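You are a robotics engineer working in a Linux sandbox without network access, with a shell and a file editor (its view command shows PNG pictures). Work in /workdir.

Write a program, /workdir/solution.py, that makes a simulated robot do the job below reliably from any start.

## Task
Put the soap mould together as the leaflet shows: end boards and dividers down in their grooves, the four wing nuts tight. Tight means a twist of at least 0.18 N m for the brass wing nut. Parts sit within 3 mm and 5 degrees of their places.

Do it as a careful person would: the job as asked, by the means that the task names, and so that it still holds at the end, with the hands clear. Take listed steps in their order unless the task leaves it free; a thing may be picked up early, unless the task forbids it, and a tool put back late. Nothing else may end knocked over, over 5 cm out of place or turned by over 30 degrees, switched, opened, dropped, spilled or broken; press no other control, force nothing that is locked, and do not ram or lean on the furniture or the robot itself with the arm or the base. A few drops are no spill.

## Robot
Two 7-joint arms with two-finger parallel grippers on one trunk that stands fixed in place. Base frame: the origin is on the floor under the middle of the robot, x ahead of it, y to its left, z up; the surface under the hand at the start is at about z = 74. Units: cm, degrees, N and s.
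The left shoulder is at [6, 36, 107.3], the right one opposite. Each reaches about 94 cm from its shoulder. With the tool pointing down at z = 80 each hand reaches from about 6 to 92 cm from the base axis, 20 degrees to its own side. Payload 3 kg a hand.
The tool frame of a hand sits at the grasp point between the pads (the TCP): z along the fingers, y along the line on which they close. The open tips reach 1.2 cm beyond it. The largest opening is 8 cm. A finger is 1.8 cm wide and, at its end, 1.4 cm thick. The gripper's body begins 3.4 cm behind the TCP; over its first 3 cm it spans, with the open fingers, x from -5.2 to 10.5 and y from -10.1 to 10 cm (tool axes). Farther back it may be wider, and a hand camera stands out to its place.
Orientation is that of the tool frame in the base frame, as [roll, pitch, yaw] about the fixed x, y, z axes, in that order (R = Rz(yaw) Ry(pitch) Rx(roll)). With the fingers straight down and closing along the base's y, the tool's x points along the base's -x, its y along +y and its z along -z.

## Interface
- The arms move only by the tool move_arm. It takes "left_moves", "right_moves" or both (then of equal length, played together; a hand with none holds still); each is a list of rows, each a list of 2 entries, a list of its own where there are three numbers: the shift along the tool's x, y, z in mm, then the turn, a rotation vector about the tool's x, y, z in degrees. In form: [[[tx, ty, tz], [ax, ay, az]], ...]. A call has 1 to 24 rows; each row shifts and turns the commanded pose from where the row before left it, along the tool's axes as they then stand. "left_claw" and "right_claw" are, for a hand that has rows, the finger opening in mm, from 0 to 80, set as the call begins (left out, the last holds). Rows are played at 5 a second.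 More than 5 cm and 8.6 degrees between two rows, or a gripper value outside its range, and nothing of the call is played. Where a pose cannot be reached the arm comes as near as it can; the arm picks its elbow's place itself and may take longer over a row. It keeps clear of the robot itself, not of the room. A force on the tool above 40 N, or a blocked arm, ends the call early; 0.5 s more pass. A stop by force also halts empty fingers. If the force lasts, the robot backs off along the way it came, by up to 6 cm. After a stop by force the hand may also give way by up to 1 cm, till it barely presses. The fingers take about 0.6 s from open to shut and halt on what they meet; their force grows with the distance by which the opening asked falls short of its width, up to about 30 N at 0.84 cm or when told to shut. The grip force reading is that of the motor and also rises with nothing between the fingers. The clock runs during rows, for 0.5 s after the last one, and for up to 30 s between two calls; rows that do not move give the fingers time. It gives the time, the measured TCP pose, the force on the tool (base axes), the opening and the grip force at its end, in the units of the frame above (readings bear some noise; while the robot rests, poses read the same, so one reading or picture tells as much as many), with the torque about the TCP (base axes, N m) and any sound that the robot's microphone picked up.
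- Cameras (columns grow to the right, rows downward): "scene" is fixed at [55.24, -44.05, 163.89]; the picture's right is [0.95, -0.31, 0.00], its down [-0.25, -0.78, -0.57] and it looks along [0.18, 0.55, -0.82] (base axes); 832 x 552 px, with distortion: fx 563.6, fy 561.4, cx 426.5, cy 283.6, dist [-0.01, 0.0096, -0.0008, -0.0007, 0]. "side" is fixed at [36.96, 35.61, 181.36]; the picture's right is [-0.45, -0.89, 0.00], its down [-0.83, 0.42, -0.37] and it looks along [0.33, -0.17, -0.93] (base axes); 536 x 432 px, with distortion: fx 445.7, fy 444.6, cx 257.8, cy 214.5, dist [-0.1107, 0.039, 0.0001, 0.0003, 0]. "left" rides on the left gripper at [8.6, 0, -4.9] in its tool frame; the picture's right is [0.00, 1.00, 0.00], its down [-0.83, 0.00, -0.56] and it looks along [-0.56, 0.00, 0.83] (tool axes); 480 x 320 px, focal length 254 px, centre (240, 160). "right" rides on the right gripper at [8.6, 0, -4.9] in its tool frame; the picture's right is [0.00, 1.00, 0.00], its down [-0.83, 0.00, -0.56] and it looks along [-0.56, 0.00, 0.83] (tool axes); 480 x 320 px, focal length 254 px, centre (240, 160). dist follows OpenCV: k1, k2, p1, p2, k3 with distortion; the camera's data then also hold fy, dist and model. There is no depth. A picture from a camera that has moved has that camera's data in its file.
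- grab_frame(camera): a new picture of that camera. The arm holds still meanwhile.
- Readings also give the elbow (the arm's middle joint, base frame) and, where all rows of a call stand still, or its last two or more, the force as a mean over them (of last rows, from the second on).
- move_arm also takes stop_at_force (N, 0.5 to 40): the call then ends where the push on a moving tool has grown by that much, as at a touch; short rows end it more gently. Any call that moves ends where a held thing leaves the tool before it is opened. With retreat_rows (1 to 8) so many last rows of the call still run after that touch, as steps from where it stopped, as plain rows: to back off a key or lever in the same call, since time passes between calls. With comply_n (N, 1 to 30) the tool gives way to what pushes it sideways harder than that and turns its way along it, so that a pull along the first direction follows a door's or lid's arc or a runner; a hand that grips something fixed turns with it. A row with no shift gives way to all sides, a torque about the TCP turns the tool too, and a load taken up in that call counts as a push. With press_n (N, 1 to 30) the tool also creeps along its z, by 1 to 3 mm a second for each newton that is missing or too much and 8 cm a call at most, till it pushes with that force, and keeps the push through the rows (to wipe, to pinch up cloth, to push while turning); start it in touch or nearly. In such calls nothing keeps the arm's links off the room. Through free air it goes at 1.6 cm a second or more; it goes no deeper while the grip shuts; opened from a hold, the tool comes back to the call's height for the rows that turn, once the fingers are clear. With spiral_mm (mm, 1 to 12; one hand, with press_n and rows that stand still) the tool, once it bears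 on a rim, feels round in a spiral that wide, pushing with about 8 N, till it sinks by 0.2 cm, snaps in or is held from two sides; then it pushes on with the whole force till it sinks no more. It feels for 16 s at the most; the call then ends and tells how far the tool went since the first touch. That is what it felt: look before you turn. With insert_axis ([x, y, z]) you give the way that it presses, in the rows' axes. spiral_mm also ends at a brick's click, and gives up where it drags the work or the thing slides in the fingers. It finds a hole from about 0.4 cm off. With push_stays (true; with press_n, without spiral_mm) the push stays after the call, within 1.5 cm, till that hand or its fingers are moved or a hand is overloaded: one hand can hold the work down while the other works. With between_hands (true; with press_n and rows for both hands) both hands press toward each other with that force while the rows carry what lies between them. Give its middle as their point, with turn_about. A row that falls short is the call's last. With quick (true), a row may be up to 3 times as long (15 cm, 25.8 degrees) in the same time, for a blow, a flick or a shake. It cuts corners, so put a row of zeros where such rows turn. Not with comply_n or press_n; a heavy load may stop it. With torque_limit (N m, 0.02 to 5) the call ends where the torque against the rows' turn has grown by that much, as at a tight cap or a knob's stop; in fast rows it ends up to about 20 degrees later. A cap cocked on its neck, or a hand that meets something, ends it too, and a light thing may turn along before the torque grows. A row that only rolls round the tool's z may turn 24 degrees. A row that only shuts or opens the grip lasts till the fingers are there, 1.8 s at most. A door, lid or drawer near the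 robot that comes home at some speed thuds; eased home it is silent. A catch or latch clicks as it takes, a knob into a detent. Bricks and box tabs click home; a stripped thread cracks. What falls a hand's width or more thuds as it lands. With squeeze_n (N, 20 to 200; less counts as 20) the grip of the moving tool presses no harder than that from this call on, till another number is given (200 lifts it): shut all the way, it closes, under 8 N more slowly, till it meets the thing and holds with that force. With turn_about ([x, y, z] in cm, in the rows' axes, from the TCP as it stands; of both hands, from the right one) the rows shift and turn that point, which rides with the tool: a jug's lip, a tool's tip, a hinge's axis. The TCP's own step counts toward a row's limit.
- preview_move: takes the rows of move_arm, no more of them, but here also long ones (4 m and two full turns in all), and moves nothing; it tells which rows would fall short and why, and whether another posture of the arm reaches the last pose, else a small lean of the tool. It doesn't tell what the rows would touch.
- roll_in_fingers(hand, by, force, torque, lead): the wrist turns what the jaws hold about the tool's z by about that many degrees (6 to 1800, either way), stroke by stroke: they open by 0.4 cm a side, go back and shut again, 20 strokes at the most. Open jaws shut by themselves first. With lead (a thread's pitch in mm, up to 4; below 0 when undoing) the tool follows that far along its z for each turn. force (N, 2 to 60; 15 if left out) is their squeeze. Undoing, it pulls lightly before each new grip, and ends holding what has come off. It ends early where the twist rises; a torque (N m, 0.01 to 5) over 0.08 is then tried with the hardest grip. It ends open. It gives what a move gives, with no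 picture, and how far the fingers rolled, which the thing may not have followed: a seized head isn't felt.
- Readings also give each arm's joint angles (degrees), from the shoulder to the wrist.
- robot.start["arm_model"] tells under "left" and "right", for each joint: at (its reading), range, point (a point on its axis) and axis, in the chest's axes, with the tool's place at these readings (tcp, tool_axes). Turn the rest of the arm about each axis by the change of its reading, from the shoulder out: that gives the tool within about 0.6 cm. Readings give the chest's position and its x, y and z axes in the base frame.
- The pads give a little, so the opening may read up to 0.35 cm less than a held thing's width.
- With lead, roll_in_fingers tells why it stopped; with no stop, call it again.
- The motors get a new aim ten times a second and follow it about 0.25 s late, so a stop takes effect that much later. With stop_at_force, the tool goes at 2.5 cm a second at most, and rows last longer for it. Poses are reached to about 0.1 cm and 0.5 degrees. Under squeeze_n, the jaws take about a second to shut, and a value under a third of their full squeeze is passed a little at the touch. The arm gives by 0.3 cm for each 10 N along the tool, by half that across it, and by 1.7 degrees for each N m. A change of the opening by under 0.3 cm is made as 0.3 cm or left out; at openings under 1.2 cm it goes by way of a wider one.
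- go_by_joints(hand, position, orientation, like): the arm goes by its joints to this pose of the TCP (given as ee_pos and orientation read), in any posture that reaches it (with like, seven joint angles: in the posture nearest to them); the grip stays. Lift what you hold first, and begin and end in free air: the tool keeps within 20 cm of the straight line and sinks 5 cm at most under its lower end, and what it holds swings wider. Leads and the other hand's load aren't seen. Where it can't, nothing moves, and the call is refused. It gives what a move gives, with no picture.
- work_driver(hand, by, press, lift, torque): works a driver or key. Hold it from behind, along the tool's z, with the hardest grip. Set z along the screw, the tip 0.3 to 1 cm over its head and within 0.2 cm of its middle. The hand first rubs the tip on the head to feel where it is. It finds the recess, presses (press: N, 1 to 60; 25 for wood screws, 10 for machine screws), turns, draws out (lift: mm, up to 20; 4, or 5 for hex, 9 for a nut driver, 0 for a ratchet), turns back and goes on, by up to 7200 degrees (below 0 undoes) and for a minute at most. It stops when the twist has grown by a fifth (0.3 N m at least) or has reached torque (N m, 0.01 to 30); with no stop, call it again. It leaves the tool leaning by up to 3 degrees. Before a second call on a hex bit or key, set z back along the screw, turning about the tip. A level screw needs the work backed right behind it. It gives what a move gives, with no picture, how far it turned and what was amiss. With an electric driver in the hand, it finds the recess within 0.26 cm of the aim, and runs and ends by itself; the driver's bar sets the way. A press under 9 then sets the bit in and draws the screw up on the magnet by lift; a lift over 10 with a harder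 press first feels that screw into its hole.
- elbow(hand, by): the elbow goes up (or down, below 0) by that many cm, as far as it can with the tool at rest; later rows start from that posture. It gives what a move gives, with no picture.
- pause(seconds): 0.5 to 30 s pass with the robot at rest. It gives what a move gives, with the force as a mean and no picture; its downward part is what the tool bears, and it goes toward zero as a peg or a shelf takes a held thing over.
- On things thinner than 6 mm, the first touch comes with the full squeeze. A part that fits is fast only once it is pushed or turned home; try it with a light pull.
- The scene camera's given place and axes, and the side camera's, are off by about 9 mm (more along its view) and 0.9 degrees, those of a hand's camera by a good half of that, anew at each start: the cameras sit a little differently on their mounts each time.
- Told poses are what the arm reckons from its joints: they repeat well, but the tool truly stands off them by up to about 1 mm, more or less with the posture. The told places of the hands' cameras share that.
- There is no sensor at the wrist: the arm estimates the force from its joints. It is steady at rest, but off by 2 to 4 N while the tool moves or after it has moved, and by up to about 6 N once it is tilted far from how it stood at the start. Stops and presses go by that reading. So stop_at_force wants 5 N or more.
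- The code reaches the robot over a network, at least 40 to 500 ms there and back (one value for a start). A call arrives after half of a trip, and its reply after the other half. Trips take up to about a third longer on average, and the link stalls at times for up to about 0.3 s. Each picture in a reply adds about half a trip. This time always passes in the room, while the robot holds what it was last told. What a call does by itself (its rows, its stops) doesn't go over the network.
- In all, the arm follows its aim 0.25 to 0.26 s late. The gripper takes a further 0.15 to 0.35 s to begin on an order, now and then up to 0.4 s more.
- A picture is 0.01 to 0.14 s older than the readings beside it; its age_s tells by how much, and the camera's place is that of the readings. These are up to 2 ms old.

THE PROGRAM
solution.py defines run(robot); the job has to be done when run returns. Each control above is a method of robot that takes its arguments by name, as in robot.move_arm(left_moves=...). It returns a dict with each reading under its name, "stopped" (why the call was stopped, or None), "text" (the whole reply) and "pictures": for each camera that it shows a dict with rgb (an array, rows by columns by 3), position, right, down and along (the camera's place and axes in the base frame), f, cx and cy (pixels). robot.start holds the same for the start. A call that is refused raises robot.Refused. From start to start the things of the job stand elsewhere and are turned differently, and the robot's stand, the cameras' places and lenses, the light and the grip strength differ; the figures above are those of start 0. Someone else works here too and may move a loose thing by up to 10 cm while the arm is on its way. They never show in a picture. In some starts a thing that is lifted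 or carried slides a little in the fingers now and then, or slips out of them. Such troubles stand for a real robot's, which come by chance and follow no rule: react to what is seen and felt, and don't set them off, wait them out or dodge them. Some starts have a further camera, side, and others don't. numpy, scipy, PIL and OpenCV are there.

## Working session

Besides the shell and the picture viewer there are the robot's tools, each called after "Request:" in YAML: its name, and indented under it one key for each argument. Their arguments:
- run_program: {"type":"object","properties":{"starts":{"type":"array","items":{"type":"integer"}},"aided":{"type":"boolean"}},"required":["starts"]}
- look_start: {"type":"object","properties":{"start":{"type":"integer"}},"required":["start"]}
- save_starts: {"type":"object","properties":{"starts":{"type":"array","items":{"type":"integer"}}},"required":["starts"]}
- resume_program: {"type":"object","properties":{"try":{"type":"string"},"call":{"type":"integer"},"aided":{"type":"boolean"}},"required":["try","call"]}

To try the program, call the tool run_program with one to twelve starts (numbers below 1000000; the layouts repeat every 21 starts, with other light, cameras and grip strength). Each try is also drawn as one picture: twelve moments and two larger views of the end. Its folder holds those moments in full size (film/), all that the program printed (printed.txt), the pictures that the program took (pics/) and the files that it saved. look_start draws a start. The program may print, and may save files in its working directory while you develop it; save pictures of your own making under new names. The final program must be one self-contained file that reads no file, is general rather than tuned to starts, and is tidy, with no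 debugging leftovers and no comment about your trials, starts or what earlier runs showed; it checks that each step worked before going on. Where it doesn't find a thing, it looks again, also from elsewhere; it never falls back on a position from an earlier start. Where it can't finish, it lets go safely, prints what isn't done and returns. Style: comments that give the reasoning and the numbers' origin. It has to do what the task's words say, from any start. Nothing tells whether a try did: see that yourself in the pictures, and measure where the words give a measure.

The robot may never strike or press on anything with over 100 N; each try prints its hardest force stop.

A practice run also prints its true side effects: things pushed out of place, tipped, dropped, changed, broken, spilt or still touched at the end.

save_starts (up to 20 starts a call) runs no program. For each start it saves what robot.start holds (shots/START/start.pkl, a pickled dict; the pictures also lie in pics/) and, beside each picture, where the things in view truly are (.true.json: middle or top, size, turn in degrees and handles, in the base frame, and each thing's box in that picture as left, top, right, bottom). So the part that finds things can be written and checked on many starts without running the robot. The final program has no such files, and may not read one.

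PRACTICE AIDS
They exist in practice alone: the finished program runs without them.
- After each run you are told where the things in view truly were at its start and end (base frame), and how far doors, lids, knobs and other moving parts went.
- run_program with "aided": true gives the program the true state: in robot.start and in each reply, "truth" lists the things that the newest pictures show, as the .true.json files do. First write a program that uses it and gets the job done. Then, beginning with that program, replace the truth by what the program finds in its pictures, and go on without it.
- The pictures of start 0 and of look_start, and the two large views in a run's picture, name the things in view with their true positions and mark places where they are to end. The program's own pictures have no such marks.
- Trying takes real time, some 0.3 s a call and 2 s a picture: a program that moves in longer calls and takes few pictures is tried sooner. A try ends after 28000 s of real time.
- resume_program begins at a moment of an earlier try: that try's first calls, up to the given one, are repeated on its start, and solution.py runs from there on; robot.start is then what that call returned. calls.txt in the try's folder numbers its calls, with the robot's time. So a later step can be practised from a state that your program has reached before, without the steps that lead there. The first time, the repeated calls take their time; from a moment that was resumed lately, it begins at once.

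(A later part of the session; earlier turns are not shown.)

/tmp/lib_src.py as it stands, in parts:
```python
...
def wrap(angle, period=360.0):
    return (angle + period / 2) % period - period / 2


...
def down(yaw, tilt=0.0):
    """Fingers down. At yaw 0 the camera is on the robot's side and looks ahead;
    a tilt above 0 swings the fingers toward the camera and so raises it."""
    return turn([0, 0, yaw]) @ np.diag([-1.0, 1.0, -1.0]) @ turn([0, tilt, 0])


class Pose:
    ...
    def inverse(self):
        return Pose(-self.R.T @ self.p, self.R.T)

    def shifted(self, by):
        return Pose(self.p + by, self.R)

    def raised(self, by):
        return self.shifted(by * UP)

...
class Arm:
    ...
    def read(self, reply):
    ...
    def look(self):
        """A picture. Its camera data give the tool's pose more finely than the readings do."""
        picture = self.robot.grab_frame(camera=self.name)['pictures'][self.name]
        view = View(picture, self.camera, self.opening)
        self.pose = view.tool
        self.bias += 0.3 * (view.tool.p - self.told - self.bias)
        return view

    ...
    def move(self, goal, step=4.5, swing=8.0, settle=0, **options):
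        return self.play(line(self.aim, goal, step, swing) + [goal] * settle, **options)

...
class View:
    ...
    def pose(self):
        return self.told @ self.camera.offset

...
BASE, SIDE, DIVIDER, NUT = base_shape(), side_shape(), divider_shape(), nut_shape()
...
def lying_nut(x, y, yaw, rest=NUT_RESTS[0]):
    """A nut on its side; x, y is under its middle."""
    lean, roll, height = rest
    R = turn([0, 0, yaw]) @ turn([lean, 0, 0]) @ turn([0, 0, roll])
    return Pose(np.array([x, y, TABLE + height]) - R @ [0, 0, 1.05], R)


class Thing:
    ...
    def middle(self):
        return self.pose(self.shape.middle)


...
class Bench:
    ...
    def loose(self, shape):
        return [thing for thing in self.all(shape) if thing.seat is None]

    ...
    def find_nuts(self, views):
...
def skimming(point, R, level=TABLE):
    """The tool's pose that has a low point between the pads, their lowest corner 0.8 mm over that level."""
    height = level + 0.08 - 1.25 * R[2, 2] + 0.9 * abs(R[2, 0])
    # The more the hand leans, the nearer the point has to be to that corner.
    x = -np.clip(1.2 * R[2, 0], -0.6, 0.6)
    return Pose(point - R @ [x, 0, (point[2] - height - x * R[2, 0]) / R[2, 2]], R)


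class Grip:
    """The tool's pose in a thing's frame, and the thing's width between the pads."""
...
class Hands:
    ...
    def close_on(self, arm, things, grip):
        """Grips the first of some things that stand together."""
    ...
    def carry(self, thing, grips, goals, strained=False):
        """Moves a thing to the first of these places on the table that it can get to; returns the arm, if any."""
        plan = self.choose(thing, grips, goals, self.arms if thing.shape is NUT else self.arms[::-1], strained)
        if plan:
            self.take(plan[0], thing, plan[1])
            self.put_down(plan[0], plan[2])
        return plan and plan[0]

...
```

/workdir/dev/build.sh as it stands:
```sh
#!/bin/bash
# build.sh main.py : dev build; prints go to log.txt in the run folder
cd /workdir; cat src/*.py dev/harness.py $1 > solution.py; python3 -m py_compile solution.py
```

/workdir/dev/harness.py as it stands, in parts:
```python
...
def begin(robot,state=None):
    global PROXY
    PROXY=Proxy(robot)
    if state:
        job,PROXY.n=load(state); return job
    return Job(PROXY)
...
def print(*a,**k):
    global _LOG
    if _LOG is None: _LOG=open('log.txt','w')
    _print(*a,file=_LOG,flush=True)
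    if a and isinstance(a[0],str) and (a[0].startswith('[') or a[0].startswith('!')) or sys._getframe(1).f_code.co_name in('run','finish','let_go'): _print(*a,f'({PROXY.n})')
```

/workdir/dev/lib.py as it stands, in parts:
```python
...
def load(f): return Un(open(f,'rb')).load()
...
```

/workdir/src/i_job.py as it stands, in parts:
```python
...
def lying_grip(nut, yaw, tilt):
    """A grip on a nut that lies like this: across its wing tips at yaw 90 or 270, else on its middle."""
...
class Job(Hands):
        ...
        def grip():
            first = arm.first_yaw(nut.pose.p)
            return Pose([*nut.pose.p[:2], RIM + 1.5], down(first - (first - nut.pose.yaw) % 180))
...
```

```bash
cd /workdir
cat dev/slips.py | head -30; dev/lg 050_start1015 38 53 190;  dev/lg 050_start1017 165 178 190; grep '^survey' runs/050_start1014/log.txt | sed 's/.*divider[^w]*//' | cut -c1-330 | head -8; dev/lg 050_start1014 385 397 190; dev/lg 050_start1014 482 493 190
```

```text
import glob,re,sys
for f in sorted(glob.glob('/workdir/runs/%s*/log.txt'%sys.argv[1])):
    L=open(f).read().split('\n'); what=''; last=''
    for i,l in enumerate(L):
        if l.startswith('== take'): what=l.split('[')[1]
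        if 'grip<close_on' in l: last=re.search(r'p\[(.*?)\]',l).group(1); t0=float(l.split()[1][1:])
        if 'held thing left' in l and l[0].isdigit():
            print(f.split('/')[-2],l.split()[0],what[1:2],what.split(',')[1][2:-2],l.split()[3],l.split()[4],re.search(r'row \d+',l).group(0),'dt',round(float(l.split()[1][1:])-t0,1),'from',' '.join(last.split()),'at',' '.join(re.search(r'p\[(.*?)\]',l).group(1).split()))
        if 'slipped out' in l: print(f.split('/')[-2],l)
 base [73. 8. 74.] [0.96]
survey 42 took 9.6 [('base', None, [73.0, 7.9, 77.8]), ('slotted block', None, [66.4, -26.6, 75.2]), ('end board', None, [66.5, -36.6, 77.4]), ('divider', None, [66.5, -32.6, 78.3]), ('divid
== mount_sides 42 t=59.9 []
== take 42 t=59.9 ['left', 'side']
43 t75.9 l t<close_on n12 p[78.04 37. 84.53] e[0.05 0.02 0.08] F[0.6 1.3 1.2] Tz0.01 o3.64
 fit side share 1.00 [78. 36.94 73.91] r[0. 0. 7.87] d[0.01 -0.04 -0.04] [0. 0. 0.03]
45 t77.0 l m<close_on n1 p[78.07 36.92 82.53] e[0.08 -0.02 0.12] F[-0.3 -0.4 2.2] Tz-0.05 o3.64
46 t79.7 l m<lower n10 p[78.06 36.93 78.46] e[0.07 -0.01 0.05] F[0.3 -0.3 2.3] Tz-0.02 o3.64
47 t82.0 l grip<close_on n6 p[78.07 36.93 78.48] e[0.07 -0.01 0.07] F[0.8 -0.3 2.8] Tz-0.02 o2.4
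 fit side held share 1.00 [0.05 -0.02 4.56] r[0. -0.06 -0.14] d[-0.03 -0.02 -0.] [0. 0. -0.14]
== insert 48 t=82.0 ['left', 1]
49 t84.5 l t<over_mould n20 p[75.98 30.65 88.67] e[7.69 22.99 0.24] F[-0.2 1.3 0.7] Tz-0.01 o0.0 STOP row 8 (left hand): the held thing left the tool; the comman SOUND heard: thud
Looking again: the left arm did not get to [68.3 7.7 88.4]: row 8 (left hand): the held thing left the tool; the commanded pose is now the measured one.
== let_go 49 t=84.5 []
51 t86.7 l grip<let_go n4 p[75.99 30.61 88.69] e[0.02 -0.01 0.02] F[0. 1.1 1.] Tz-0.03 o3.6
52 t88.0 l m<let_go n3 p[75.98 30.63 91.79] e[0.01 0.01 -0.01] F[-0.7 0.5 0.3] Tz-0.12 o3.6
== survey 53 t=88.0 [5]
165 t296.5 l m<slide n4 p[56.57 4.12 88.35] e[0. -0. 0.05] F[0. 0.4 0.] Tz-0.13 o3.2
 fit base+1 share 0.98 [61.28 5.21 73.99] r[0. 0. 90.59] d[-0.01 0.98 -0.02] [0. 0. -0.1]
== take 166 t=296.5 ['left', 'side']
167 t300.3 l park<use n14 p[61.94 56.05 100.01] e[-0.06 0.05 0.01] F[0. -0.2 -0.7] Tz-0.05 o3.2
169 t306.8 l t<close_on n26 p[80.92 36.97 84.45] e[-0.05 0.08 -0.04] F[-0.6 -0.1 -0.8] Tz-0.11 o3.61
 fit side share 1.00 [80.94 36.81 73.97] r[0. 0. -1.71] d[-0.02 -0.08 -0.02] [0. 0. -0.08]
171 t307.8 l m<close_on n1 p[80.93 36.84 82.47] e[-0.02 0.03 0.] F[0.2 0.3 -0.1] Tz-0.13 o3.61
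172 t310.5 l m<lower n10 p[80.9 36.85 78.49] e[-0.05 0.04 0.02] F[0.5 -0.4 -0.6] Tz-0.04 o3.61
173 t312.7 l grip<close_on n6 p[80.9 36.86 78.51] e[-0.05 0.05 0.04] F[0.1 0.6 0.3] Tz-0.17 o2.39
 fit side held share 0.95 [0.01 0.02 4.61] r[0.18 0. 179.98] d[-0.02 0.02 0.04] [-0. 0.04 -0.02]
== insert 174 t=312.7 ['left', 0]
175 t315.0 l t<over_mould n20 p[78.55 31.89 88.62] e[12.57 26.67 0.17] F[0.1 -0.1 -0.2] Tz-0.09 o0.0 STOP row 7 (left hand): the held thing left the tool; the comman
Looking again: the left arm did not get to [66. 5.2 88.5]: row 7 (left hand): the held thing left the tool; the commanded pose is now the measured one.
== let_go 175 t=315.0 []
177 t317.0 l grip<let_go n4 p[78.55 31.85 88.64] e[0.01 -0.04 -0.02] F[-0.3 -0.2 -0.8] Tz-0.1 o3.61
178 t318.2 l m<let_go n3 p[78.52 31.9 91.83] e[-0.02 0.01 0.03] F[0. 0.2 -0.8] Tz-0.18 o3.61
wing nut', None, [68.6, 46.2, 74.7]), ('wing nut', None, [72.9, 26.0, 74.6]), ('wing nut', None, [77.5, -4.7, 74.7]), ('wing nut', None, [82.0, 62.1, 74.6])]
wing nut', None, [68.6, 46.2, 74.7]), ('wing nut', None, [77.5, -4.7, 74.7]), ('wing nut', None, [82.0, 62.1, 74.6])]
wing nut', None, [68.6, 46.2, 74.7]), ('wing nut', None, [77.5, -4.7, 74.7]), ('wing nut', None, [82.0, 62.1, 74.6])]
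wing nut', None, [68.6, 46.2, 74.6]), ('wing nut', None, [75.1, 34.1, 74.6]), ('wing nut', None, [77.5, -4.7, 74.7])]
wing nut', None, [68.6, 46.2, 74.6]), ('wing nut', None, [75.0, 34.1, 74.6]), ('wing nut', None, [62.9, -24.0, 74.6])]
wing nut', 0, [58.5, 17.8, 82.1]), ('wing nut', 1, [67.9, 18.2, 82.1]), ('wing nut', 3, [69.2, -7.2, 82.1]), ('slotted block', None, [79.0, -21.7, 75.2])]
wing nut', 0, [58.5, 17.8, 82.1]), ('wing nut', 1, [67.9, 18.3, 82.1]), ('wing nut', 3, [69.2, -7.2, 82.1]), ('slotted block', None, [79.0, -21.7, 75.1])]
wing nut', 0, [58.5, 17.8, 82.1]), ('wing nut', 1, [67.9, 18.2, 82.1]), ('wing nut', 3, [69.2, -7.2, 82.1]), ('slotted block', None, [79.0, -21.7, 75.2])]
== fit_nuts 385 t=604.7 []
== move_nut 385 t=604.7 ['wing nut']
== take 385 t=604.7 ['left', 'wing nut']
386 t609.6 r park<use n15 p[61.98 -56.03 99.9] e[-0.02 -0.03 -0.1] F[0. 0.4 -0.6] Tz0.0 o1.59
387 t612.2 l t<close_on n10 p[82.31 61.82 81.37] e[-0.09 -0.05 -0.1] F[-0.7 0.9 -0.1] Tz0.01 o4.8
 fit wing nut share 0.96 [81.18 62.46 75.07] r[41.58 -64.9 -99.93] d[0.01 0.01 0.] [-0. -0. 0.16]
389 t613.1 l m<close_on n1 p[82.45 61.92 79.63] e[0.03 0.04 0.16] F[-0.1 -0.4 0.9] Tz-0.05 o4.8
390 t615.7 l m<lower n10 p[82.41 61.84 75.47] e[-0.01 -0.04 0.] F[-1.5 0.2 0.3] Tz-0.16 o4.8
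391 t618.2 l grip<close_on n6 p[82.4 61.84 75.46] e[-0.02 -0.05 -0.01] F[-1.6 0.1 0.2] Tz-0.13 o3.72
 fit wing nut held share 1.00 [1.55 0.02 0.09] r[-43.94 -44.1 81.86] d[0.14 0.02 -0.07] [0.14 -0.26 -0.05]
393 t623.7 l t<put_down n23 p[74.13 32.4 77.57] e[-0.05 0.02 0.1] F[-0.3 0.1 0.6] Tz-0.06 o1.02 STOP row 23 (left hand): the held thing left the tool; the comma
Looking again: the wing nut slipped out of the fingers.
== let_go 394 t=623.7 []
396 t625.6 l grip<let_go n4 p[74.14 32.38 77.58] e[-0. 0. 0.01] F[0. 0.1 0.7] Tz-0.08 o4.83
397 t628.2 l m<let_go n10 p[74.09 32.35 92.21] e[-0.05 -0.03 -0.01] F[-0.7 1.2 0.1] Tz-0.12 o4.83
483 t772.4 l m<close_on n1 p[63.7 -22.52 79.6] e[-0.07 0.04 0.02] F[-1.2 0.3 0.1] Tz-0.18 o3.69
484 t775.0 l m<lower n10 p[63.76 -22.6 75.6] e[-0.01 -0.04 0.02] F[-0.9 1.1 0.3] Tz-0.06 o3.69
485 t777.1 l grip<close_on n2 p[63.79 -22.59 75.51] e[0.02 -0.03 -0.07] F[-0.5 0.9 0.9] Tz-0.01 o2.19
486 t778.6 l grip<close_on n2 p[63.78 -22.61 75.55] e[0.01 -0.05 -0.03] F[-1. 0.3 1.5] Tz-0.04 o1.8
487 t780.6 l grip<close_on n2 p[63.76 -22.66 75.81] e[-0.01 -0.1 0.23] F[-0.8 -0.5 2.2] Tz-0.03 o1.41 STOP row 2 (left hand): the held thing left the tool; the comman
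488 t782.8 l grip<close_on n6 p[63.79 -22.65 75.93] e[0.03 0.01 0.12] F[0. 0.5 3.8] Tz-0.03 o0.93
 fit wing nut held share 0.28 [-0.62 -1.02 0.84] r[-65.32 -16.8 -10.97] d[-0.21 -0.01 0.04] [0.01 1.06 0.01]
490 t784.4 l t<put_down n35 p[63.75 -22.57 84.68] e[-0.17 -54.52 -2.12] F[-0.9 0.3 -1.2] Tz-0.19 o0.0 STOP row 5 (left hand): the held thing left the tool; the comman
Looking again: the left arm did not get to [63.9 31.9 77.6]: row 5 (left hand): the held thing left the tool; the commanded pose is now the measured one.
== let_go 490 t=784.4 []
492 t786.2 l grip<let_go n4 p[63.75 -22.56 84.7] e[-0. -0.01 -0.02] F[-1.1 0.1 -0.7] Tz-0.14 o3.69
493 t787.8 l m<let_go n5 p[63.72 -22.62 92.06] e[-0.03 -0.07 -0.06] F[-0.5 0.1 -0.4] Tz-0.19 o3.69
```

View /workdir/runs/050_start1015/film.png

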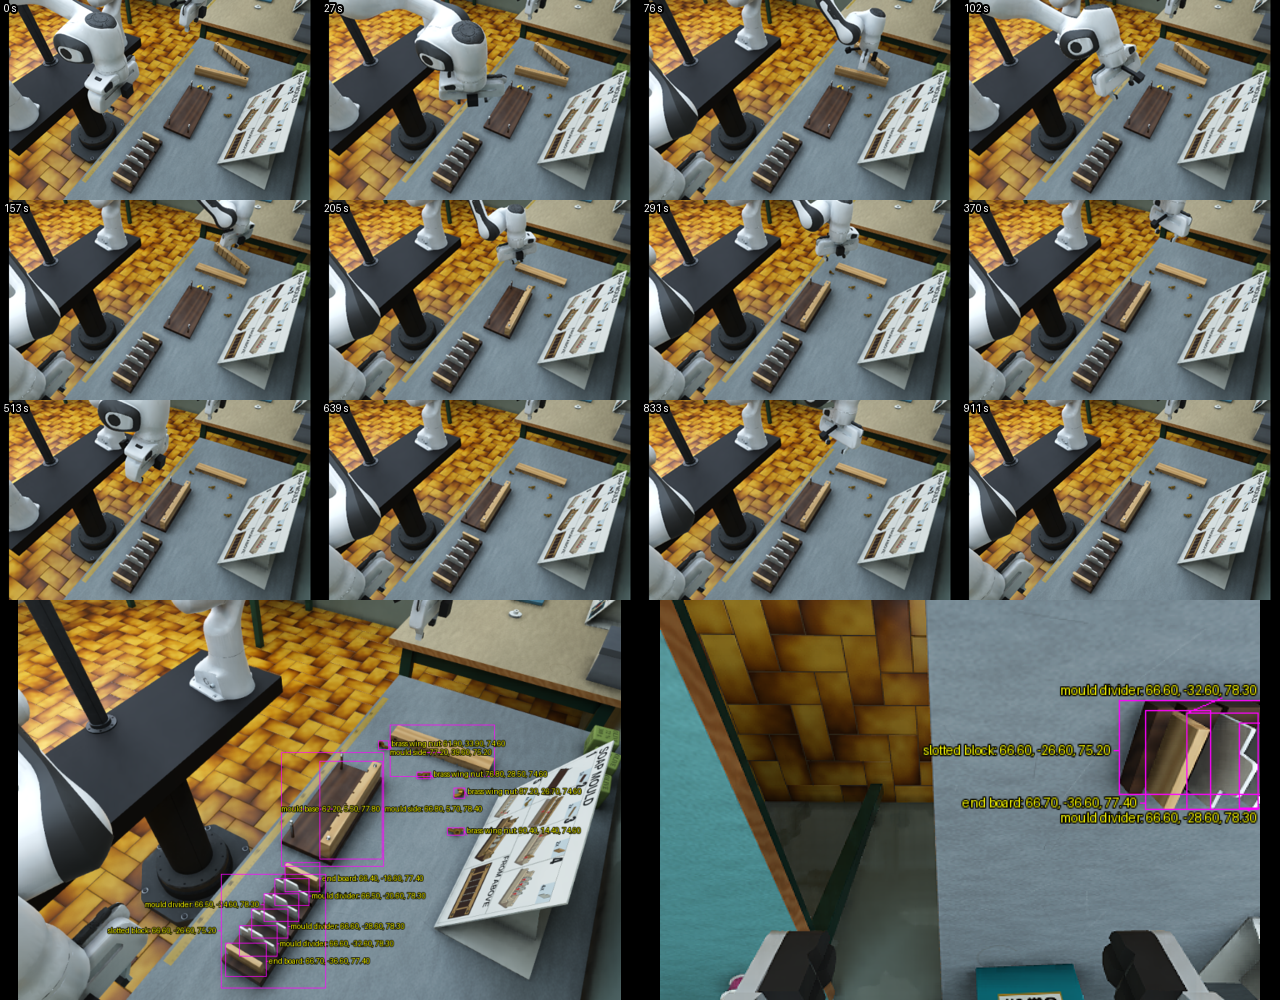

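```bash
cd /workdir && dev/lg 050_start1014 42 100 190 | grep -v "m<release\|m<close_on\|m<lower"; python3 dev/slips.py 050
```

```text
== mount_sides 42 t=56.0 []
== slide 42 t=56.0 ['left']
44 t76.3 l t<close_on n34 p[72.97 14.54 87.15] e[0.07 0.02 -0.06] F[-0.1 0.6 0.6] Tz-0.07 o2.22
 fit base share 1.00 [85.37 8.89 74.06] r[0. 0. 176.11] d[0.02 -0.08 -0.06] [0. 0. -0.02]
48 t82.0 l grip<close_on n6 p[72.96 14.46 81.08] e[0.04 0.01 -0.08] F[-1.3 -1.9 -1.1] Tz-0.1 o0.75
49 t84.1 l slide<g n8 p[67.05 14.59 81.09] e[0.15 0.06 -0.01] F[2.6 0.5 -0.7] Tz-0.09 o0.75
 fit base share 1.00 [80.23 10.84 74.] r[-0. -0. -175.59] d[0.27 0.73 -0.] [0. 0. 3.41]
51 t86.0 l grip<slide n4 p[66.95 14.56 81.08] e[0.04 0.04 -0.01] F[-0.2 0.1 -1.4] Tz-0.13 o2.25
52 t87.4 l m<slide n4 p[66.96 14.51 89.07] e[0.05 -0.01 -0.02] F[-0.3 -0.2 -0.9] Tz-0.19 o2.25
 fit base share 1.00 [80.18 10.88 74.02] r[-0. -0. -175.49] d[-0.05 0.04 0.02] [0. 0. 0.1]
== take 53 t=87.4 ['left', 'side']
54 t90.8 l t<close_on n12 p[73.47 52.41 84.41] e[-0. -0.04 -0.08] F[-0.3 1. -0.3] Tz-0.15 o3.63
 fit side share 0.94 [73.5 52.41 74.01] r[0. 0. 179.51] d[0.02 -0.04 0.03] [0. 0. 0.05]
58 t96.7 l grip<close_on n6 p[73.54 52.46 78.46] e[0.04 0.05 -0.05] F[-0.9 0.9 0.4] Tz-0.06 o2.4
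 fit side held share 0.75 [-0.1 0.02 4.44] r[0.03 -0.53 0.22] d[-0.08 0.02 0.] [0.03 -0.59 0.22]
== insert 59 t=96.7 ['left', 0]
60 t100.8 l t<over_mould n17 p[79.9 15.58 88.27] e[0.07 0.01 -0.09] F[-1. -0.2 -2.7] Tz0.07 o2.4
 fit base share 1.00 [80.17 10.9 74.02] r[-0. -0. -175.52] d[-0. 0.02 -0.] [0. 0. -0.03]
 fit side held share 0.75 [-0.11 0.02 4.44] r[0.05 -0.58 0.24] d[-0.01 -0. -0.] [0.02 -0.05 0.03]
 slid side [0.01 0.01 0.01] [-0. -0. -0.] [0.02 -0.05 0.03]
 fit side held share 0.75 [-0.02 0.01 4.44] r[0.05 0.05 0.04] d[0. 0.01 0.] [0.05 -0.01 0.04]
 fit base share 1.00 [80.17 10.9 74.02] r[-0. -0. -175.52] d[-0. 0. -0.] [0. 0. -0.]
 line_up [0.07 0.08 1.85]
63 t102.2 l m<line_up n2 p[79.88 15.62 86.49] e[0.1 0.04 -0.06] F[-0.6 -0.2 -3.1] Tz-0.11 o2.4
 fit side held share 0.75 [-0.11 0.02 4.44] r[0.05 -0.61 0.23] d[-0.01 -0. -0.01] [0.02 -0.07 0.01]
 slid side [0.01 0. 0.02] [-0. 0. -0.01] [0.02 -0.07 0.01]
 fit side held share 0.75 [-0.02 0.01 4.44] r[0.06 0.05 0.03] d[0. 0.01 0.] [0.06 -0.01 0.03]
 fit base share 1.00 [80.17 10.9 74.02] r[-0. -0. -175.49] d[-0. 0. -0.] [0. 0. 0.03]
 line_up [0.05 0.12 0.11]
65 t103.4 l m<line_up n2 p[79.82 15.55 86.48] e[0.07 -0. -0.03] F[0.3 1. -3.2] Tz0.08 o2.4
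 fit side held share 0.75 [-0.11 0.02 4.44] r[0.05 -0.62 0.23] d[-0.01 -0. -0.01] [0.01 -0.09 0.01]
 slid side [0.01 0. 0.03] [-0. 0. -0.01] [0.01 -0.09 0.01]
 fit side held share 0.75 [-0.02 0.01 4.44] r[0.06 0.05 0.03] d[0. 0.01 0.] [0.06 -0.01 0.03]
 fit base share 1.00 [80.17 10.93 74.02] r[-0. -0. -175.47] d[-0. 0.03 -0.] [0. 0. 0.02]
 line_up [0.04 0.06 0.03]
67 t105.8 l enter<insert n8 p[79.8 15.64 85.5] e[0.05 0.09 -0.11] F[-0.1 0.6 -3.3] Tz0.24 o2.4
 fit side held share 0.75 [-0.12 0.02 4.42] r[0.05 -0.69 0.22] d[-0.01 -0. -0.02] [0.02 -0.15 -0.]
 slid side [0.01 0. 0.06] [-0. 0. -0.02] [0.02 -0.15 -0.]
 fit side held share 0.75 [-0.02 0.01 4.44] r[0.06 0.05 0.02] d[0. 0.01 0.] [0.06 -0.01 0.02]
 sunk [0.95 0.92]
69 t109.5 l m<insert n15 p[79.81 15.56 80.24] e[0.06 0.01 0.08] F[-6.8 3. 16.4] Tz0.06 o2.4
71 t111.4 l grip<release n4 p[79.79 15.57 80.1] e[0.04 0.02 -0.06] F[-0.4 0. -0.5] Tz0.05 o3.6
 fit side share 0.99 [79.72 15.55 75.77] r[-0.22 0.06 -175.56] d[-0.08 -0.07 -0.05] [0.04 0.15 -0.09]
== move_nut 74 t=112.9 ['wing nut']
== take 74 t=112.9 ['left', 'wing nut']
75 t119.6 l t<close_on n15 p[72.93 26.02 81.25] e[0.04 -0. -0.08] F[-1.2 0.7 0.2] Tz-0.01 o3.6
 fit wing nut share 0.99 [72.04 26. 75.06] r[51.73 -50.59 -77.89] d[0.07 0.01 0.01] [0. 0. -0.29]
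79 t124.3 l grip<close_on n2 p[73.01 26.03 75.3] e[0.05 0.02 -0.04] F[-0.8 -0.2 0.] Tz0.05 o2.19
80 t125.7 l grip<close_on n2 p[73.01 26.03 75.29] e[0.05 0.02 -0.05] F[-0.6 -0.2 -0.1] Tz0.06 o1.89
81 t127.1 l grip<close_on n2 p[73.01 26.03 75.28] e[0.05 0.02 -0.06] F[-0.7 -0.2 -0.1] Tz0.07 o1.8
82 t133.7 l grip<close_on n6 p[73.01 26.03 75.28] e[0.05 0.02 -0.06] F[-0.7 0. -0.2] Tz0.07 o1.68
 fit wing nut held share 0.59 [1.14 -0.9 -0.68] r[-65.94 5.37 4.17] d[1.13 0.07 -0.87] [0.04 6.32 0.27]
84 t139.0 l t<put_down n23 p[64.04 39.96 77.25] e[0.04 -0.02 -0.08] F[-1.1 0.8 -1.1] Tz0.1 o1.68
 fit wing nut held share 0.77 [1.13 -0.88 -0.67] r[-65.9 5.69 4.43] d[-0.01 0.02 0.01] [0.04 0.38 0.04]
 slid wing nut [0.01 0.02 0.03] [-0. 0.02 0.02] [0.04 0.38 0.04]
 fit wing nut held share 0.31 [0. -0.96 0.19] r[-66.1 -0.08 0.29] d[-0. 0.01 -0.] [-0.02 -0. 0.]
88 t142.8 l grip<release n4 p[64.03 39.95 75.27] e[0.03 -0.03 -0.06] F[-0.4 1. 0.] Tz-0.02 o3.69
 fit wing nut share 0.38 [73.88 43.49 75.03] r[30.97 76.12 117.22] d[0.35 0.03 0.] [0. 0. 3.73]
 fit wing nut share 0.38 [73.53 43.46 74.77] r[81.14 -52.61 -31.7] d[-0.07 -0.05 0.] [0. 0. -5.92]
 fit wing nut share 0.35 [73.65 43.54 74.77] r[95.16 -19.79 -35.87] d[0.06 0.02 -0.] [-0. 0. 12.5]
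 fit wing nut share 0.41 [72.71 42.37 76.04] r[0. 0. 137.] d[-0.1 -0.44 -0.01] [-0. 0. 5.]
 fit wing nut share 0.32 [72.68 43.51 74.01] r[0. 0. -55.73] d[-0.14 0.69 0.01] [0. 0. -7.73]
 fit wing nut share 0.50 [76.86 44.94 75.03] r[22.77 83.18 128.09] d[-1.32 0.14 -0.] [-0. -0. 5.38]
 fit wing nut share 0.42 [77.6 44.78 74.76] r[87.75 -37.65 -17.02] d[-0.63 -0.08 -0.01] [0. -0. 1.56]
 fit wing nut share 0.19 [78.27 45.19 74.77] r[95.23 -19.01 -35.18] d[0.04 0.32 0.] [-0. -0. 1.42]
 fit wing nut share 0.34 [75.66 43.83 76.05] r[0. 0. 137.19] d[-1.95 -0.19 -0.] [0. -0. -6.81]
 fit wing nut share 0.44 [75.78 43.53 73.99] r[0. 0. -36.54] d[-1.83 -0.49 -0.01] [0. 0. -0.54]
 fit wing nut share 0.50 [70.32 44.07 75.03] r[57.06 -40.45 -62.29] d[0.57 -0.23 0.] [0. -0. -10.67]
 fit wing nut share 0.71 [70.32 44.23 74.77] r[74.84 79.86 85.84] d[0.64 -0.03 0.] [-0. -0. -14.28]
 fit wing nut share 0.59 [69.71 44.14 74.77] r[55.52 87.19 67.57] d[0.03 -0.13 -0.] [0. 0. -16.98]
 fit wing nut share 0.43 [70.88 44.27 76.05] r[0. -0. -50.3] d[0.3 -0.52 -0.] [0. 0. 9.7]
 fit wing nut share 0.29 [70.87 44.5 73.99] r[0. 0. 105.] d[0.29 -0.29 -0.01] [0. 0. -15.]
== slide 90 t=144.2 ['left']
92 t153.8 l t<close_on n26 p[79.87 15.62 86.23] e[0.07 0.01 -0.09] F[-0.2 0.5 -0.8] Tz0.01 o3.18
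 fit base+1 share 0.88 [80.19 10.9 74.02] r[-0. -0. -175.43] d[0.02 -0.03 0.01] [0. 0. 0.04]
96 t163.7 l grip<close_on n6 p[79.85 15.53 80.26] e[0.04 -0.06 -0.06] F[-1.6 -2.2 0.] Tz-0.12 o2.79
Looking again: the fingers missed the base.
== let_go 96 t=163.7 []
98 t165.6 l grip<let_go n4 p[79.91 15.63 80.3] e[0.07 0.1 0.02] F[-0.6 0.2 0.] Tz-0.14 o3.18
99 t167.7 l m<let_go n8 p[79.83 15.59 91.78] e[-0.01 0.06 -0.02] F[-1.2 0.3 0.3] Tz-0.11 o3.18
== survey 100 t=167.7 [0]
050_start1008 544 l wing nut grip<close_on n2 row 2 dt 0.0 from 91.33 13.46 75.6 at 91.33 13.46 75.6
050_start1010 117 l side travel<over_mould n20 row 4 dt 1.5 from 79.2 53.52 78.39 at 79.21 53.51 85.79
050_start1010 191 r end board travel<over_mould n14 row 5 dt 1.8 from 81.2 -27.15 79.78 at 80.87 -26.76 88.93
050_start1010 469 l wing nut travel<put_down n49 row 14 dt 8.9 from 71.15 64.58 75.22 at 62.21 37.13 85.54
050_start1010 767 l wing nut travel<put_down n6 row 6 dt 10.1 from 62.3 31.96 75.68 at 62.98 31.95 78.16
050_start1010 Looking again: the wing nut slipped out of the fingers.
050_start1011 176 r end board travel<over_mould n22 row 4 dt 1.8 from 69.08 -42.44 79.76 at 69.08 -42.33 88.86
050_start1013 172 r end board travel<over_mould n16 row 13 dt 3.3 from 67.97 -42.43 79.76 at 64.12 -9.47 89.15
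050_start1013 610 l wing nut travel<put_down n26 row 7 dt 2.1 from 80.07 30.4 75.7 at 79.97 30.37 89.24
050_start1013 677 l wing nut travel<over_mould n18 row 4 dt 1.6 from 65.25 32.17 75.89 at 65.25 32.18 83.38
050_start1014 228 r end board move<insert n13 row 4 dt 57.1 from 82.95 -30.86 79.67 at 63.68 15.65 83.89
050_start1014 Looking again: the end board slipped out of the fingers.
050_start1014 393 l wing nut travel<put_down n23 row 23 dt 5.5 from 82.4 61.84 75.46 at 74.13 32.4 77.57
050_start1014 Looking again: the wing nut slipped out of the fingers.
050_start1014 466 r wing nut grip<close_on n2 row 2 dt 0.0 from 77.51 -4.64 75.5 at 77.51 -4.64 75.5
050_start1014 487 l wing nut grip<close_on n2 row 2 dt 0.0 from 63.76 -22.66 75.81 at 63.76 -22.66 75.81
050_start1014 490 l wing nut travel<put_down n35 row 5 dt 1.6 from 63.79 -22.65 75.93 at 63.75 -22.57 84.68
050_start1015 49 l side travel<over_mould n20 row 8 dt 2.5 from 78.07 36.93 78.48 at 75.98 30.65 88.67
050_start1017 175 l side travel<over_mould n20 row 7 dt 2.3 from 80.9 36.86 78.51 at 78.55 31.89 88.62
050_start1018 475 l wing nut travel<over_mould n30 row 16 dt 4.0 from 80.32 26.97 75.81 at 73.29 10.31 86.29
```

View /workdir/runs/050_start1014/film.png

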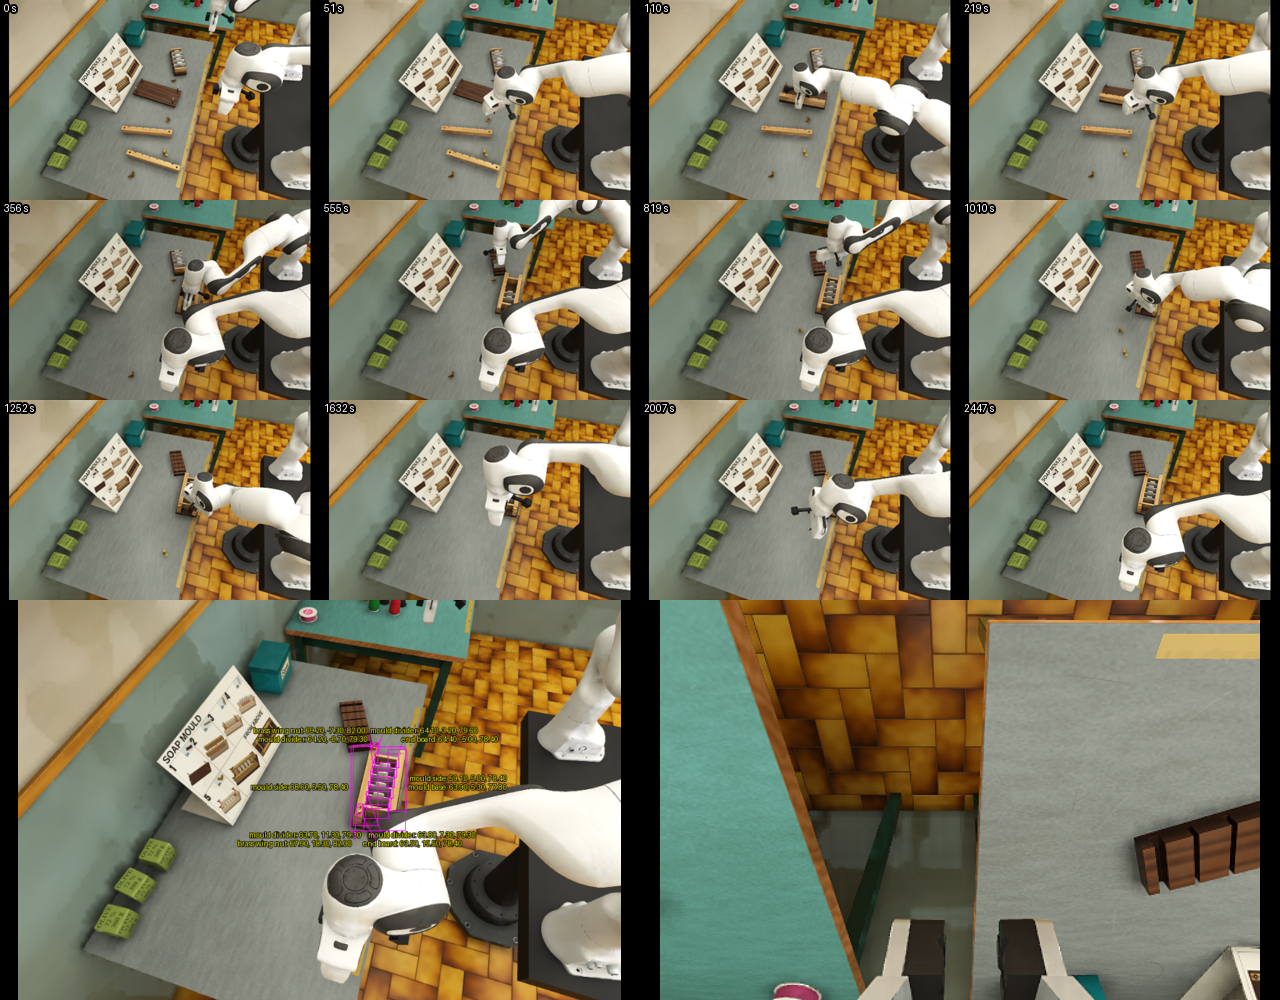

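```bash
cd /workdir/runs/050_start1014 && ls v_00[789]*.png; python3 - <<'E'
import cv2,numpy as np
ims=[cv2.imread(f'v_{n:04d}.png') for n in (76,83,85,87,90,93) if cv2.imread(f'v_{n:04d}.png') is not None]
ims=[cv2.resize(i[60:320,100:380],None,fx=1.6,fy=1.6,interpolation=cv2.INTER_CUBIC) for i in ims]
while len(ims)<6: ims.append(ims[0]*0)
cv2.imwrite('/workdir/m050.png',np.vstack([np.hstack(ims[:3]),np.hstack(ims[3:])]))
E
```

```text
v_0074.png
v_0076.png
v_0083.png
v_0085.png
v_0090.png
v_0093.png[ WARN:0@0.030] global loadsave.cpp:275 findDecoder imread_('v_0087.png'): can't open/read file: check file path/integrity
```

View /workdir/m050.png

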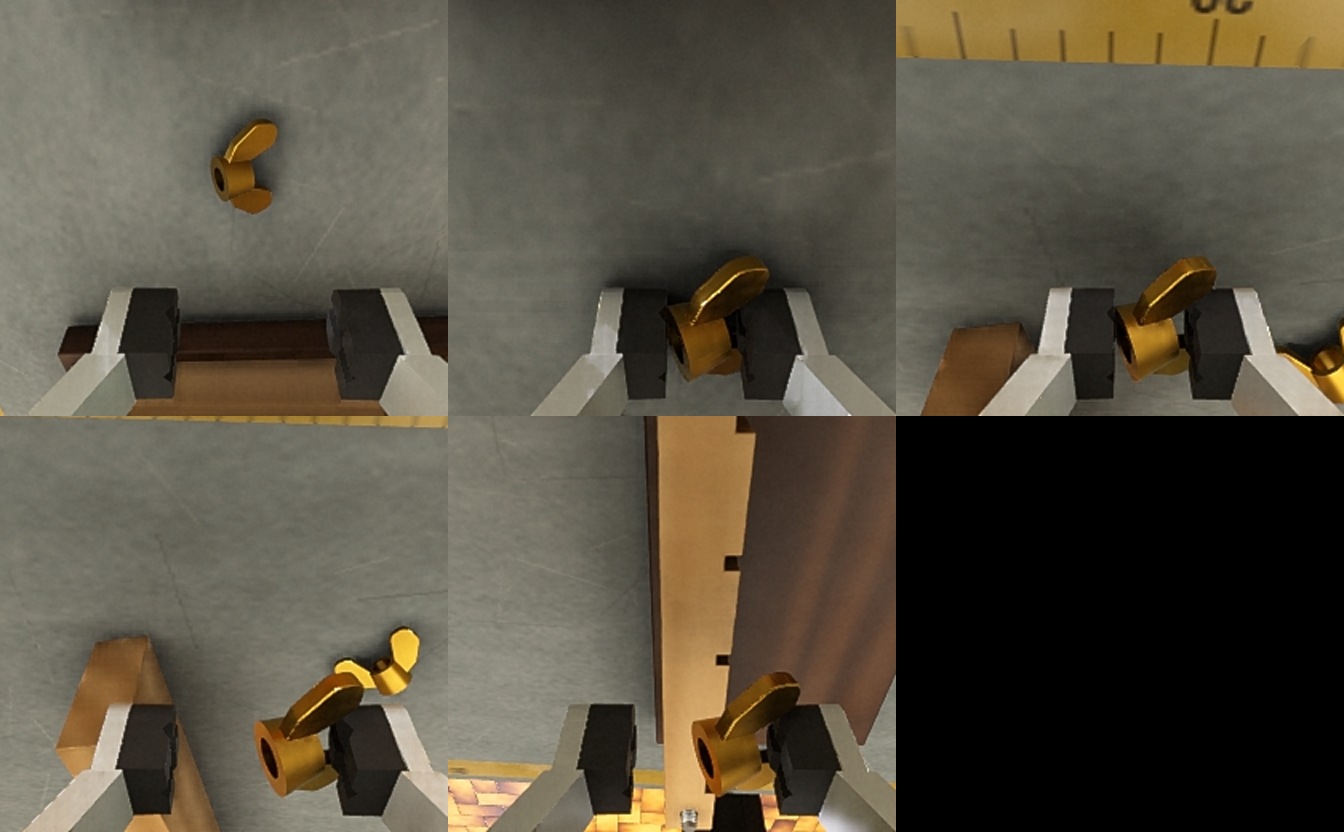

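```bash
cd /workdir
df -h /workdir | tail -1; dev/py <<'E'
import re,os
for f in sorted(glob.glob('/workdir/runs/0[2-5]*/log.txt')):
    L=open(f).read().split('\n'); run=f.split('/')[-2]
    for i,l in enumerate(L):
        if 'grip<close_on n6' in l and 'grip<close_on n2' in L[i-1]:
            n=int(l.split()[0]); p=f'/workdir/runs/{run}/v_{n+1:04d}_0.pkl'
            o=re.search(r' o([\d.]+)',l).group(1)
            rest=[]
            for m in L[i+1:]:
                if m.startswith('=='): break
                rest.append(m)
            bad=[m[15:60] for m in rest if m.startswith('Looking')]
            s=''
            if os.path.exists(p):
                things,v,*_=load(p); t=things[0].pose; w=v.tool@t
                s=f'yaw {wrap(v.tool.tool_yaw-w.yaw,180):4.0f} tilt {np.linalg.norm(v.tool.tool_lean):3.0f} lean {w.lean:3.0f}'
            print(run,n,s,'o',o,bad)
E
```

```text
/dev/vda        252G   11G   71G  13% /
048_start83 352 yaw    0 tilt  10 lean 114 o 1.79 []
048_start83 515 yaw   -0 tilt  20 lean 114 o 0.98 []
048_start83 635 yaw   20 tilt  30 lean 114 o 0.98 []
050_start1008 545 yaw  -44 tilt  45 lean 114 o 1.33 []
050_start1009 299 yaw   -0 tilt   0 lean 114 o 1.72 []
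050_start1009 507 yaw   45 tilt  21 lean 114 o 1.56 []
050_start1011 85 yaw   -0 tilt   0 lean 114 o 1.76 []
050_start1011 353 yaw   20 tilt  30 lean 114 o 1.45 []
050_start1011 694 yaw   12 tilt  35 lean 114 o 0.96 []
050_start1013 416 yaw   70 tilt  20 lean 114 o 3.54 []
050_start1014 82 yaw    0 tilt   0 lean 114 o 1.68 []
050_start1014 468 yaw  -20 tilt  10 lean 114 o 1.68 []
050_start1014 488 yaw   -0 tilt  20 lean 114 o 0.93 ['the left arm did not get to [63.9 31.9 77.6]:']
050_start1014 570 yaw   -0 tilt  20 lean 114 o 0.93 []
050_start1017 101 yaw   -0 tilt   0 lean 114 o 1.77 []
050_start1018 649 yaw  -45 tilt  30 lean 114 o 1.45 []
```

```bash
cd /workdir && grep '^== fit_nuts' runs/050_start1012/log.txt; cat dev/x8.py | head -20; cat > dev/x9.py <<'E'
def new_grip(nut,yaw,tilt,bias):
    R=down(nut.yaw+yaw,tilt)
    corners=nut(np.concatenate(NUT.corners)); along=corners@R[:,1]
    ends=corners[[along.argmin(),along.argmax()]]
    tip=np.argmax((ends-nut.p)@nut.R[:,2])
    point=ends.mean(0); d=ends[tip]-point; point=point+bias*(d-(d@R[:,1])*R[:,1])
    return Grip(nut.inverse()@skimming(point,R),np.ptp(along),0.6,spread=2.5)
def run(robot):
    job=begin(robot,'/workdir/runs/050_start1012/state_%d.pkl'%N0); b=job.bench; arm=job.left
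    nut=min(b.loose(NUT),key=lambda t:np.linalg.norm(t.middle[:2]-[68,55]))
    k=0
    for yaw,tilt,bias in TESTS:
        try:
            # lay it so that the hand has a handy yaw
            want=(180 if tilt>25 else 0)-yaw
            if abs(wrap(nut.pose.yaw-want))>50 or np.linalg.norm(nut.middle[:2]-[70,50])>4:
                goals=[lying_nut(70,50,want+d) for d in (0,10,-10,20,-20,30,-30)]
                job.carry(nut,[lying_grip(nut.pose,y,t) for t in (0,10,20) for y in (90,270)],goals)
                b.things.remove(nut); b.find_nuts([arm.look()]); nut=b.things[-1]
            g=new_grip(nut.pose,yaw,tilt,bias); p0=nut.pose
            job.close_on(arm,[nut],g); p0=nut.pose; o=arm.opening; top=arm.aim
            arm.move(top.raised(8),step=2.5); arm.move(top.raised(8).shifted([0,9,0])); arm.move(top.raised(8)); v=arm.look(); o2=arm.opening
            cv2.imwrite(f'g_{k:02d}.png',v.rgb[...,::-1]); k+=1
            arm.move(top.raised(1),step=2.5); arm.move(top,step=.5,stop_at_force=10); arm.grip(g.opening); arm.hold=None; job.unfinished=[]
            arm.move(arm.aim.raised(7),step=2)
            b.things.remove(nut); b.find_nuts([arm.look()]); nut=b.things[-1]
            print(f'! yaw {yaw} tilt {tilt} bias {bias} width {g.width:.2f} open {o} {o2} moved {np.linalg.norm(nut.pose.p-p0.p):.2f} turned {wrap(nut.pose.yaw-p0.yaw):.0f} lean {nut.pose.lean:.0f} n {len(b.loose(NUT))}')
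        except Exception:
            print('!',yaw,tilt,traceback.format_exc()[-300:]); break
TESTS=[(y,t,bi) for t in (0,20) for y,bi in ((70,0),(55,0),(45,0),(35,0),(35,.4),(20,0),(20,.4),(10,.4),(2,.4))]+[(y,45,0) for y in (70,45,20)]
E
N=$(grep '^== fit_nuts' runs/050_start1012/log.txt | head -1 | cut -d' ' -f3); echo "N0=$N" >> dev/x9.py; dev/build.sh dev/x9.py
```

```text
== fit_nuts 225 t=354.5 []
def run(robot):
    job=begin(robot,'/workdir/runs/038_start43/state_770.pkl')
    job.unfinished=[]
    for a in job.arms: a.skyline=SKYLINE
    try: job.finish()
    except Exception: print(traceback.format_exc()[-700:])
```

Request:
resume_program:
  try: "runs/050_start1012"
  call: 225

```text
start 1012: the program ran to its end; ended at 1033 s after 423 calls; force stops 0; side effects: none; picture: runs/051_start1012/film.png
truly, at the start (base frame, cm): mould base middle [75.2, 5.7, 77.8], turned 15.0 degrees; mould side middle [70.1, 41.3, 76.6], turned 2.0 degrees; mould side middle [72.4, 46.7, 76.6], turned -2.0 degrees; end board middle [78.9, -10.4, 77.4], turned -115.0 degrees; mould divider middle [77.2, -14.0, 78.3], turned -115.0 degrees; mould divider middle [75.5, -17.7, 78.3], turned -115.0 degrees; mould divider middle [73.8, -21.3, 78.3], turned -115.0 degrees; mould divider middle [72.1, -24.9, 78.3], turned -115.0 degrees; end board middle [70.5, -28.6, 77.4], turned -115.0 degrees; brass wing nut middle [86.0, 31.4, 74.6], turned 131.0 degrees; brass wing nut middle [68.5, 55.3, 74.6], turned -14.0 degrees; brass wing nut middle [64.0, 28.3, 74.6], turned -29.0 degrees; brass wing nut middle [75.2, 22.8, 74.6], turned 120.0 degrees; slotted block middle [74.7, -19.5, 75.2], turned -115.0 degrees
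truly, at the end (base frame, cm): mould base middle [62.1, 3.8, 77.8], turned 78.0 degrees; mould side middle [57.5, 4.8, 78.4], turned -102.0 degrees; mould side middle [66.8, 2.8, 78.4], turned 78.0 degrees; end board middle [64.3, 13.9, 78.4], turned -101.0 degrees; mould divider middle [63.4, 9.6, 79.3], turned -102.0 degrees; mould divider middle [62.6, 5.8, 79.3], turned -102.0 degrees; mould divider middle [61.8, 1.8, 79.3], turned -102.0 degrees; mould divider middle [60.9, -2.0, 79.3], turned -102.0 degrees; end board middle [60.1, -6.3, 78.4], turned -102.0 degrees; brass wing nut middle [86.0, 31.4, 74.6], turned 131.0 degrees; brass wing nut middle [69.6, 51.1, 74.6], turned 177.0 degrees; brass wing nut middle [64.0, 28.3, 74.6], turned -29.0 degrees; brass wing nut middle [75.2, 22.8, 74.6], turned 120.0 degrees
! yaw 70 tilt 0 bias 0 width 3.63 open 3.62 3.62 moved 0.06 turned 0 lean 114 n 4 (256)
! yaw 55 tilt 0 bias 0 width 3.33 open 1.23 1.23 moved 0.84 turned 19 lean 114 n 4 (273)
! yaw 45 tilt 0 bias 0 width 3.13 open 1.39 1.39 moved 1.03 turned 11 lean 114 n 4 (290)
! yaw 35 tilt 0 bias 0 width 3.01 open 2.91 2.91 moved 0.04 turned 1 lean 114 n 4 (307)
! yaw 35 tilt 0 bias 0.4 width 3.01 open 2.91 2.91 moved 0.09 turned 1 lean 114 n 4 (324)
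! yaw 20 tilt 0 bias 0 width 2.71 open 1.54 1.54 moved 1.02 turned 48 lean 114 n 4 (341)
! yaw 20 tilt 0 bias 0.4 width 2.71 open 1.5 1.5 moved 0.94 turned 49 lean 114 n 4 (358)
! yaw 10 tilt 0 bias 0.4 width 2.50 open 1.36 1.36 moved 1.14 turned 45 lean 114 n 4 (388)
! yaw 2 tilt 0 bias 0.4 width 2.31 open 1.25 1.25 moved 0.97 turned 37 lean 114 n 4 (405)
! yaw 70 tilt 20 bias 0 width 3.63 open 3.58 3.58 moved 0.01 turned -0 lean 114 n 4 (438)
! yaw 55 tilt 20 bias 0 width 3.33 open 1.17 0.3 moved 1.28 turned 56 lean 180 n 4 (456)
! yaw 45 tilt 20 bias 0 width 2.93 open 1.42 1.42 moved 0.22 turned 19 lean 180 n 4 (474)
! yaw 35 tilt 20 bias 0 width 2.46 open 1.39 1.39 moved 0.10 turned 11 lean 180 n 4 (492)
! yaw 35 tilt 20 bias 0.4 width 2.46 open 1.41 1.41 moved 0.04 turned -165 lean 180 n 4 (511)
! yaw 20 tilt 20 bias 0 width 1.62 open 1.41 1.39 moved 0.08 turned 179 lean 180 n 4 (531)
! yaw 20 tilt 20 bias 0.4 width 1.62 open 1.39 1.39 moved 0.03 turned -179 lean 180 n 4 (551)
! yaw 10 tilt 20 bias 0.4 width 1.58 open 1.55 1.55 moved 0.07 turned -179 lean 180 n 4 (572)
! yaw 2 tilt 20 bias 0.4 width 1.60 open 1.57 1.57 moved 0.10 turned -1 lean 180 n 4 (591)
! yaw 70 tilt 45 bias 0 width 3.69 open 1.44 1.42 moved 2.61 turned 42 lean 114 n 4 (610)
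! yaw 45 tilt 45 bias 0 width 3.13 open 0.96 0.96 moved 0.82 turned 43 lean 114 n 4 (643)
! 20 45 ^^^^^^^^^
  File "solution.py", line 1501, in close_on
    self.lower(arm, goal)
    ~~~~~~~~~~^^^^^^^^^^^
  File "solution.py", line 1485, in lower
    raise Failed(f'the {arm.name} hand met something at {np.round(arm.pose.p, 1)}')
<run_path>.Failed: the left hand met something at [68.9 50.9 79.3]
 (648)
```

```bash
cd /workdir/runs/051_start1012 && python3 - <<'E'
import cv2,numpy as np
ims=[]
for k,lab in zip((0,1,2,3,5,7,8,9,10,18,19),('70','55','45','35','20','10','2','70/20','55/20','70/45','45/45')):
    i=cv2.resize(cv2.imread(f'g_{k:02d}.png')[190:320,160:320],None,fx=2,fy=2,interpolation=cv2.INTER_CUBIC); cv2.putText(i,lab,(5,25),0,.8,(255,255,255),2); ims.append(i)
ims.append(ims[0]*0)
cv2.imwrite('/workdir/m051.png',np.vstack([np.hstack(ims[k:k+4]) for k in (0,4,8)]))
E
```

```text
(no output)
```

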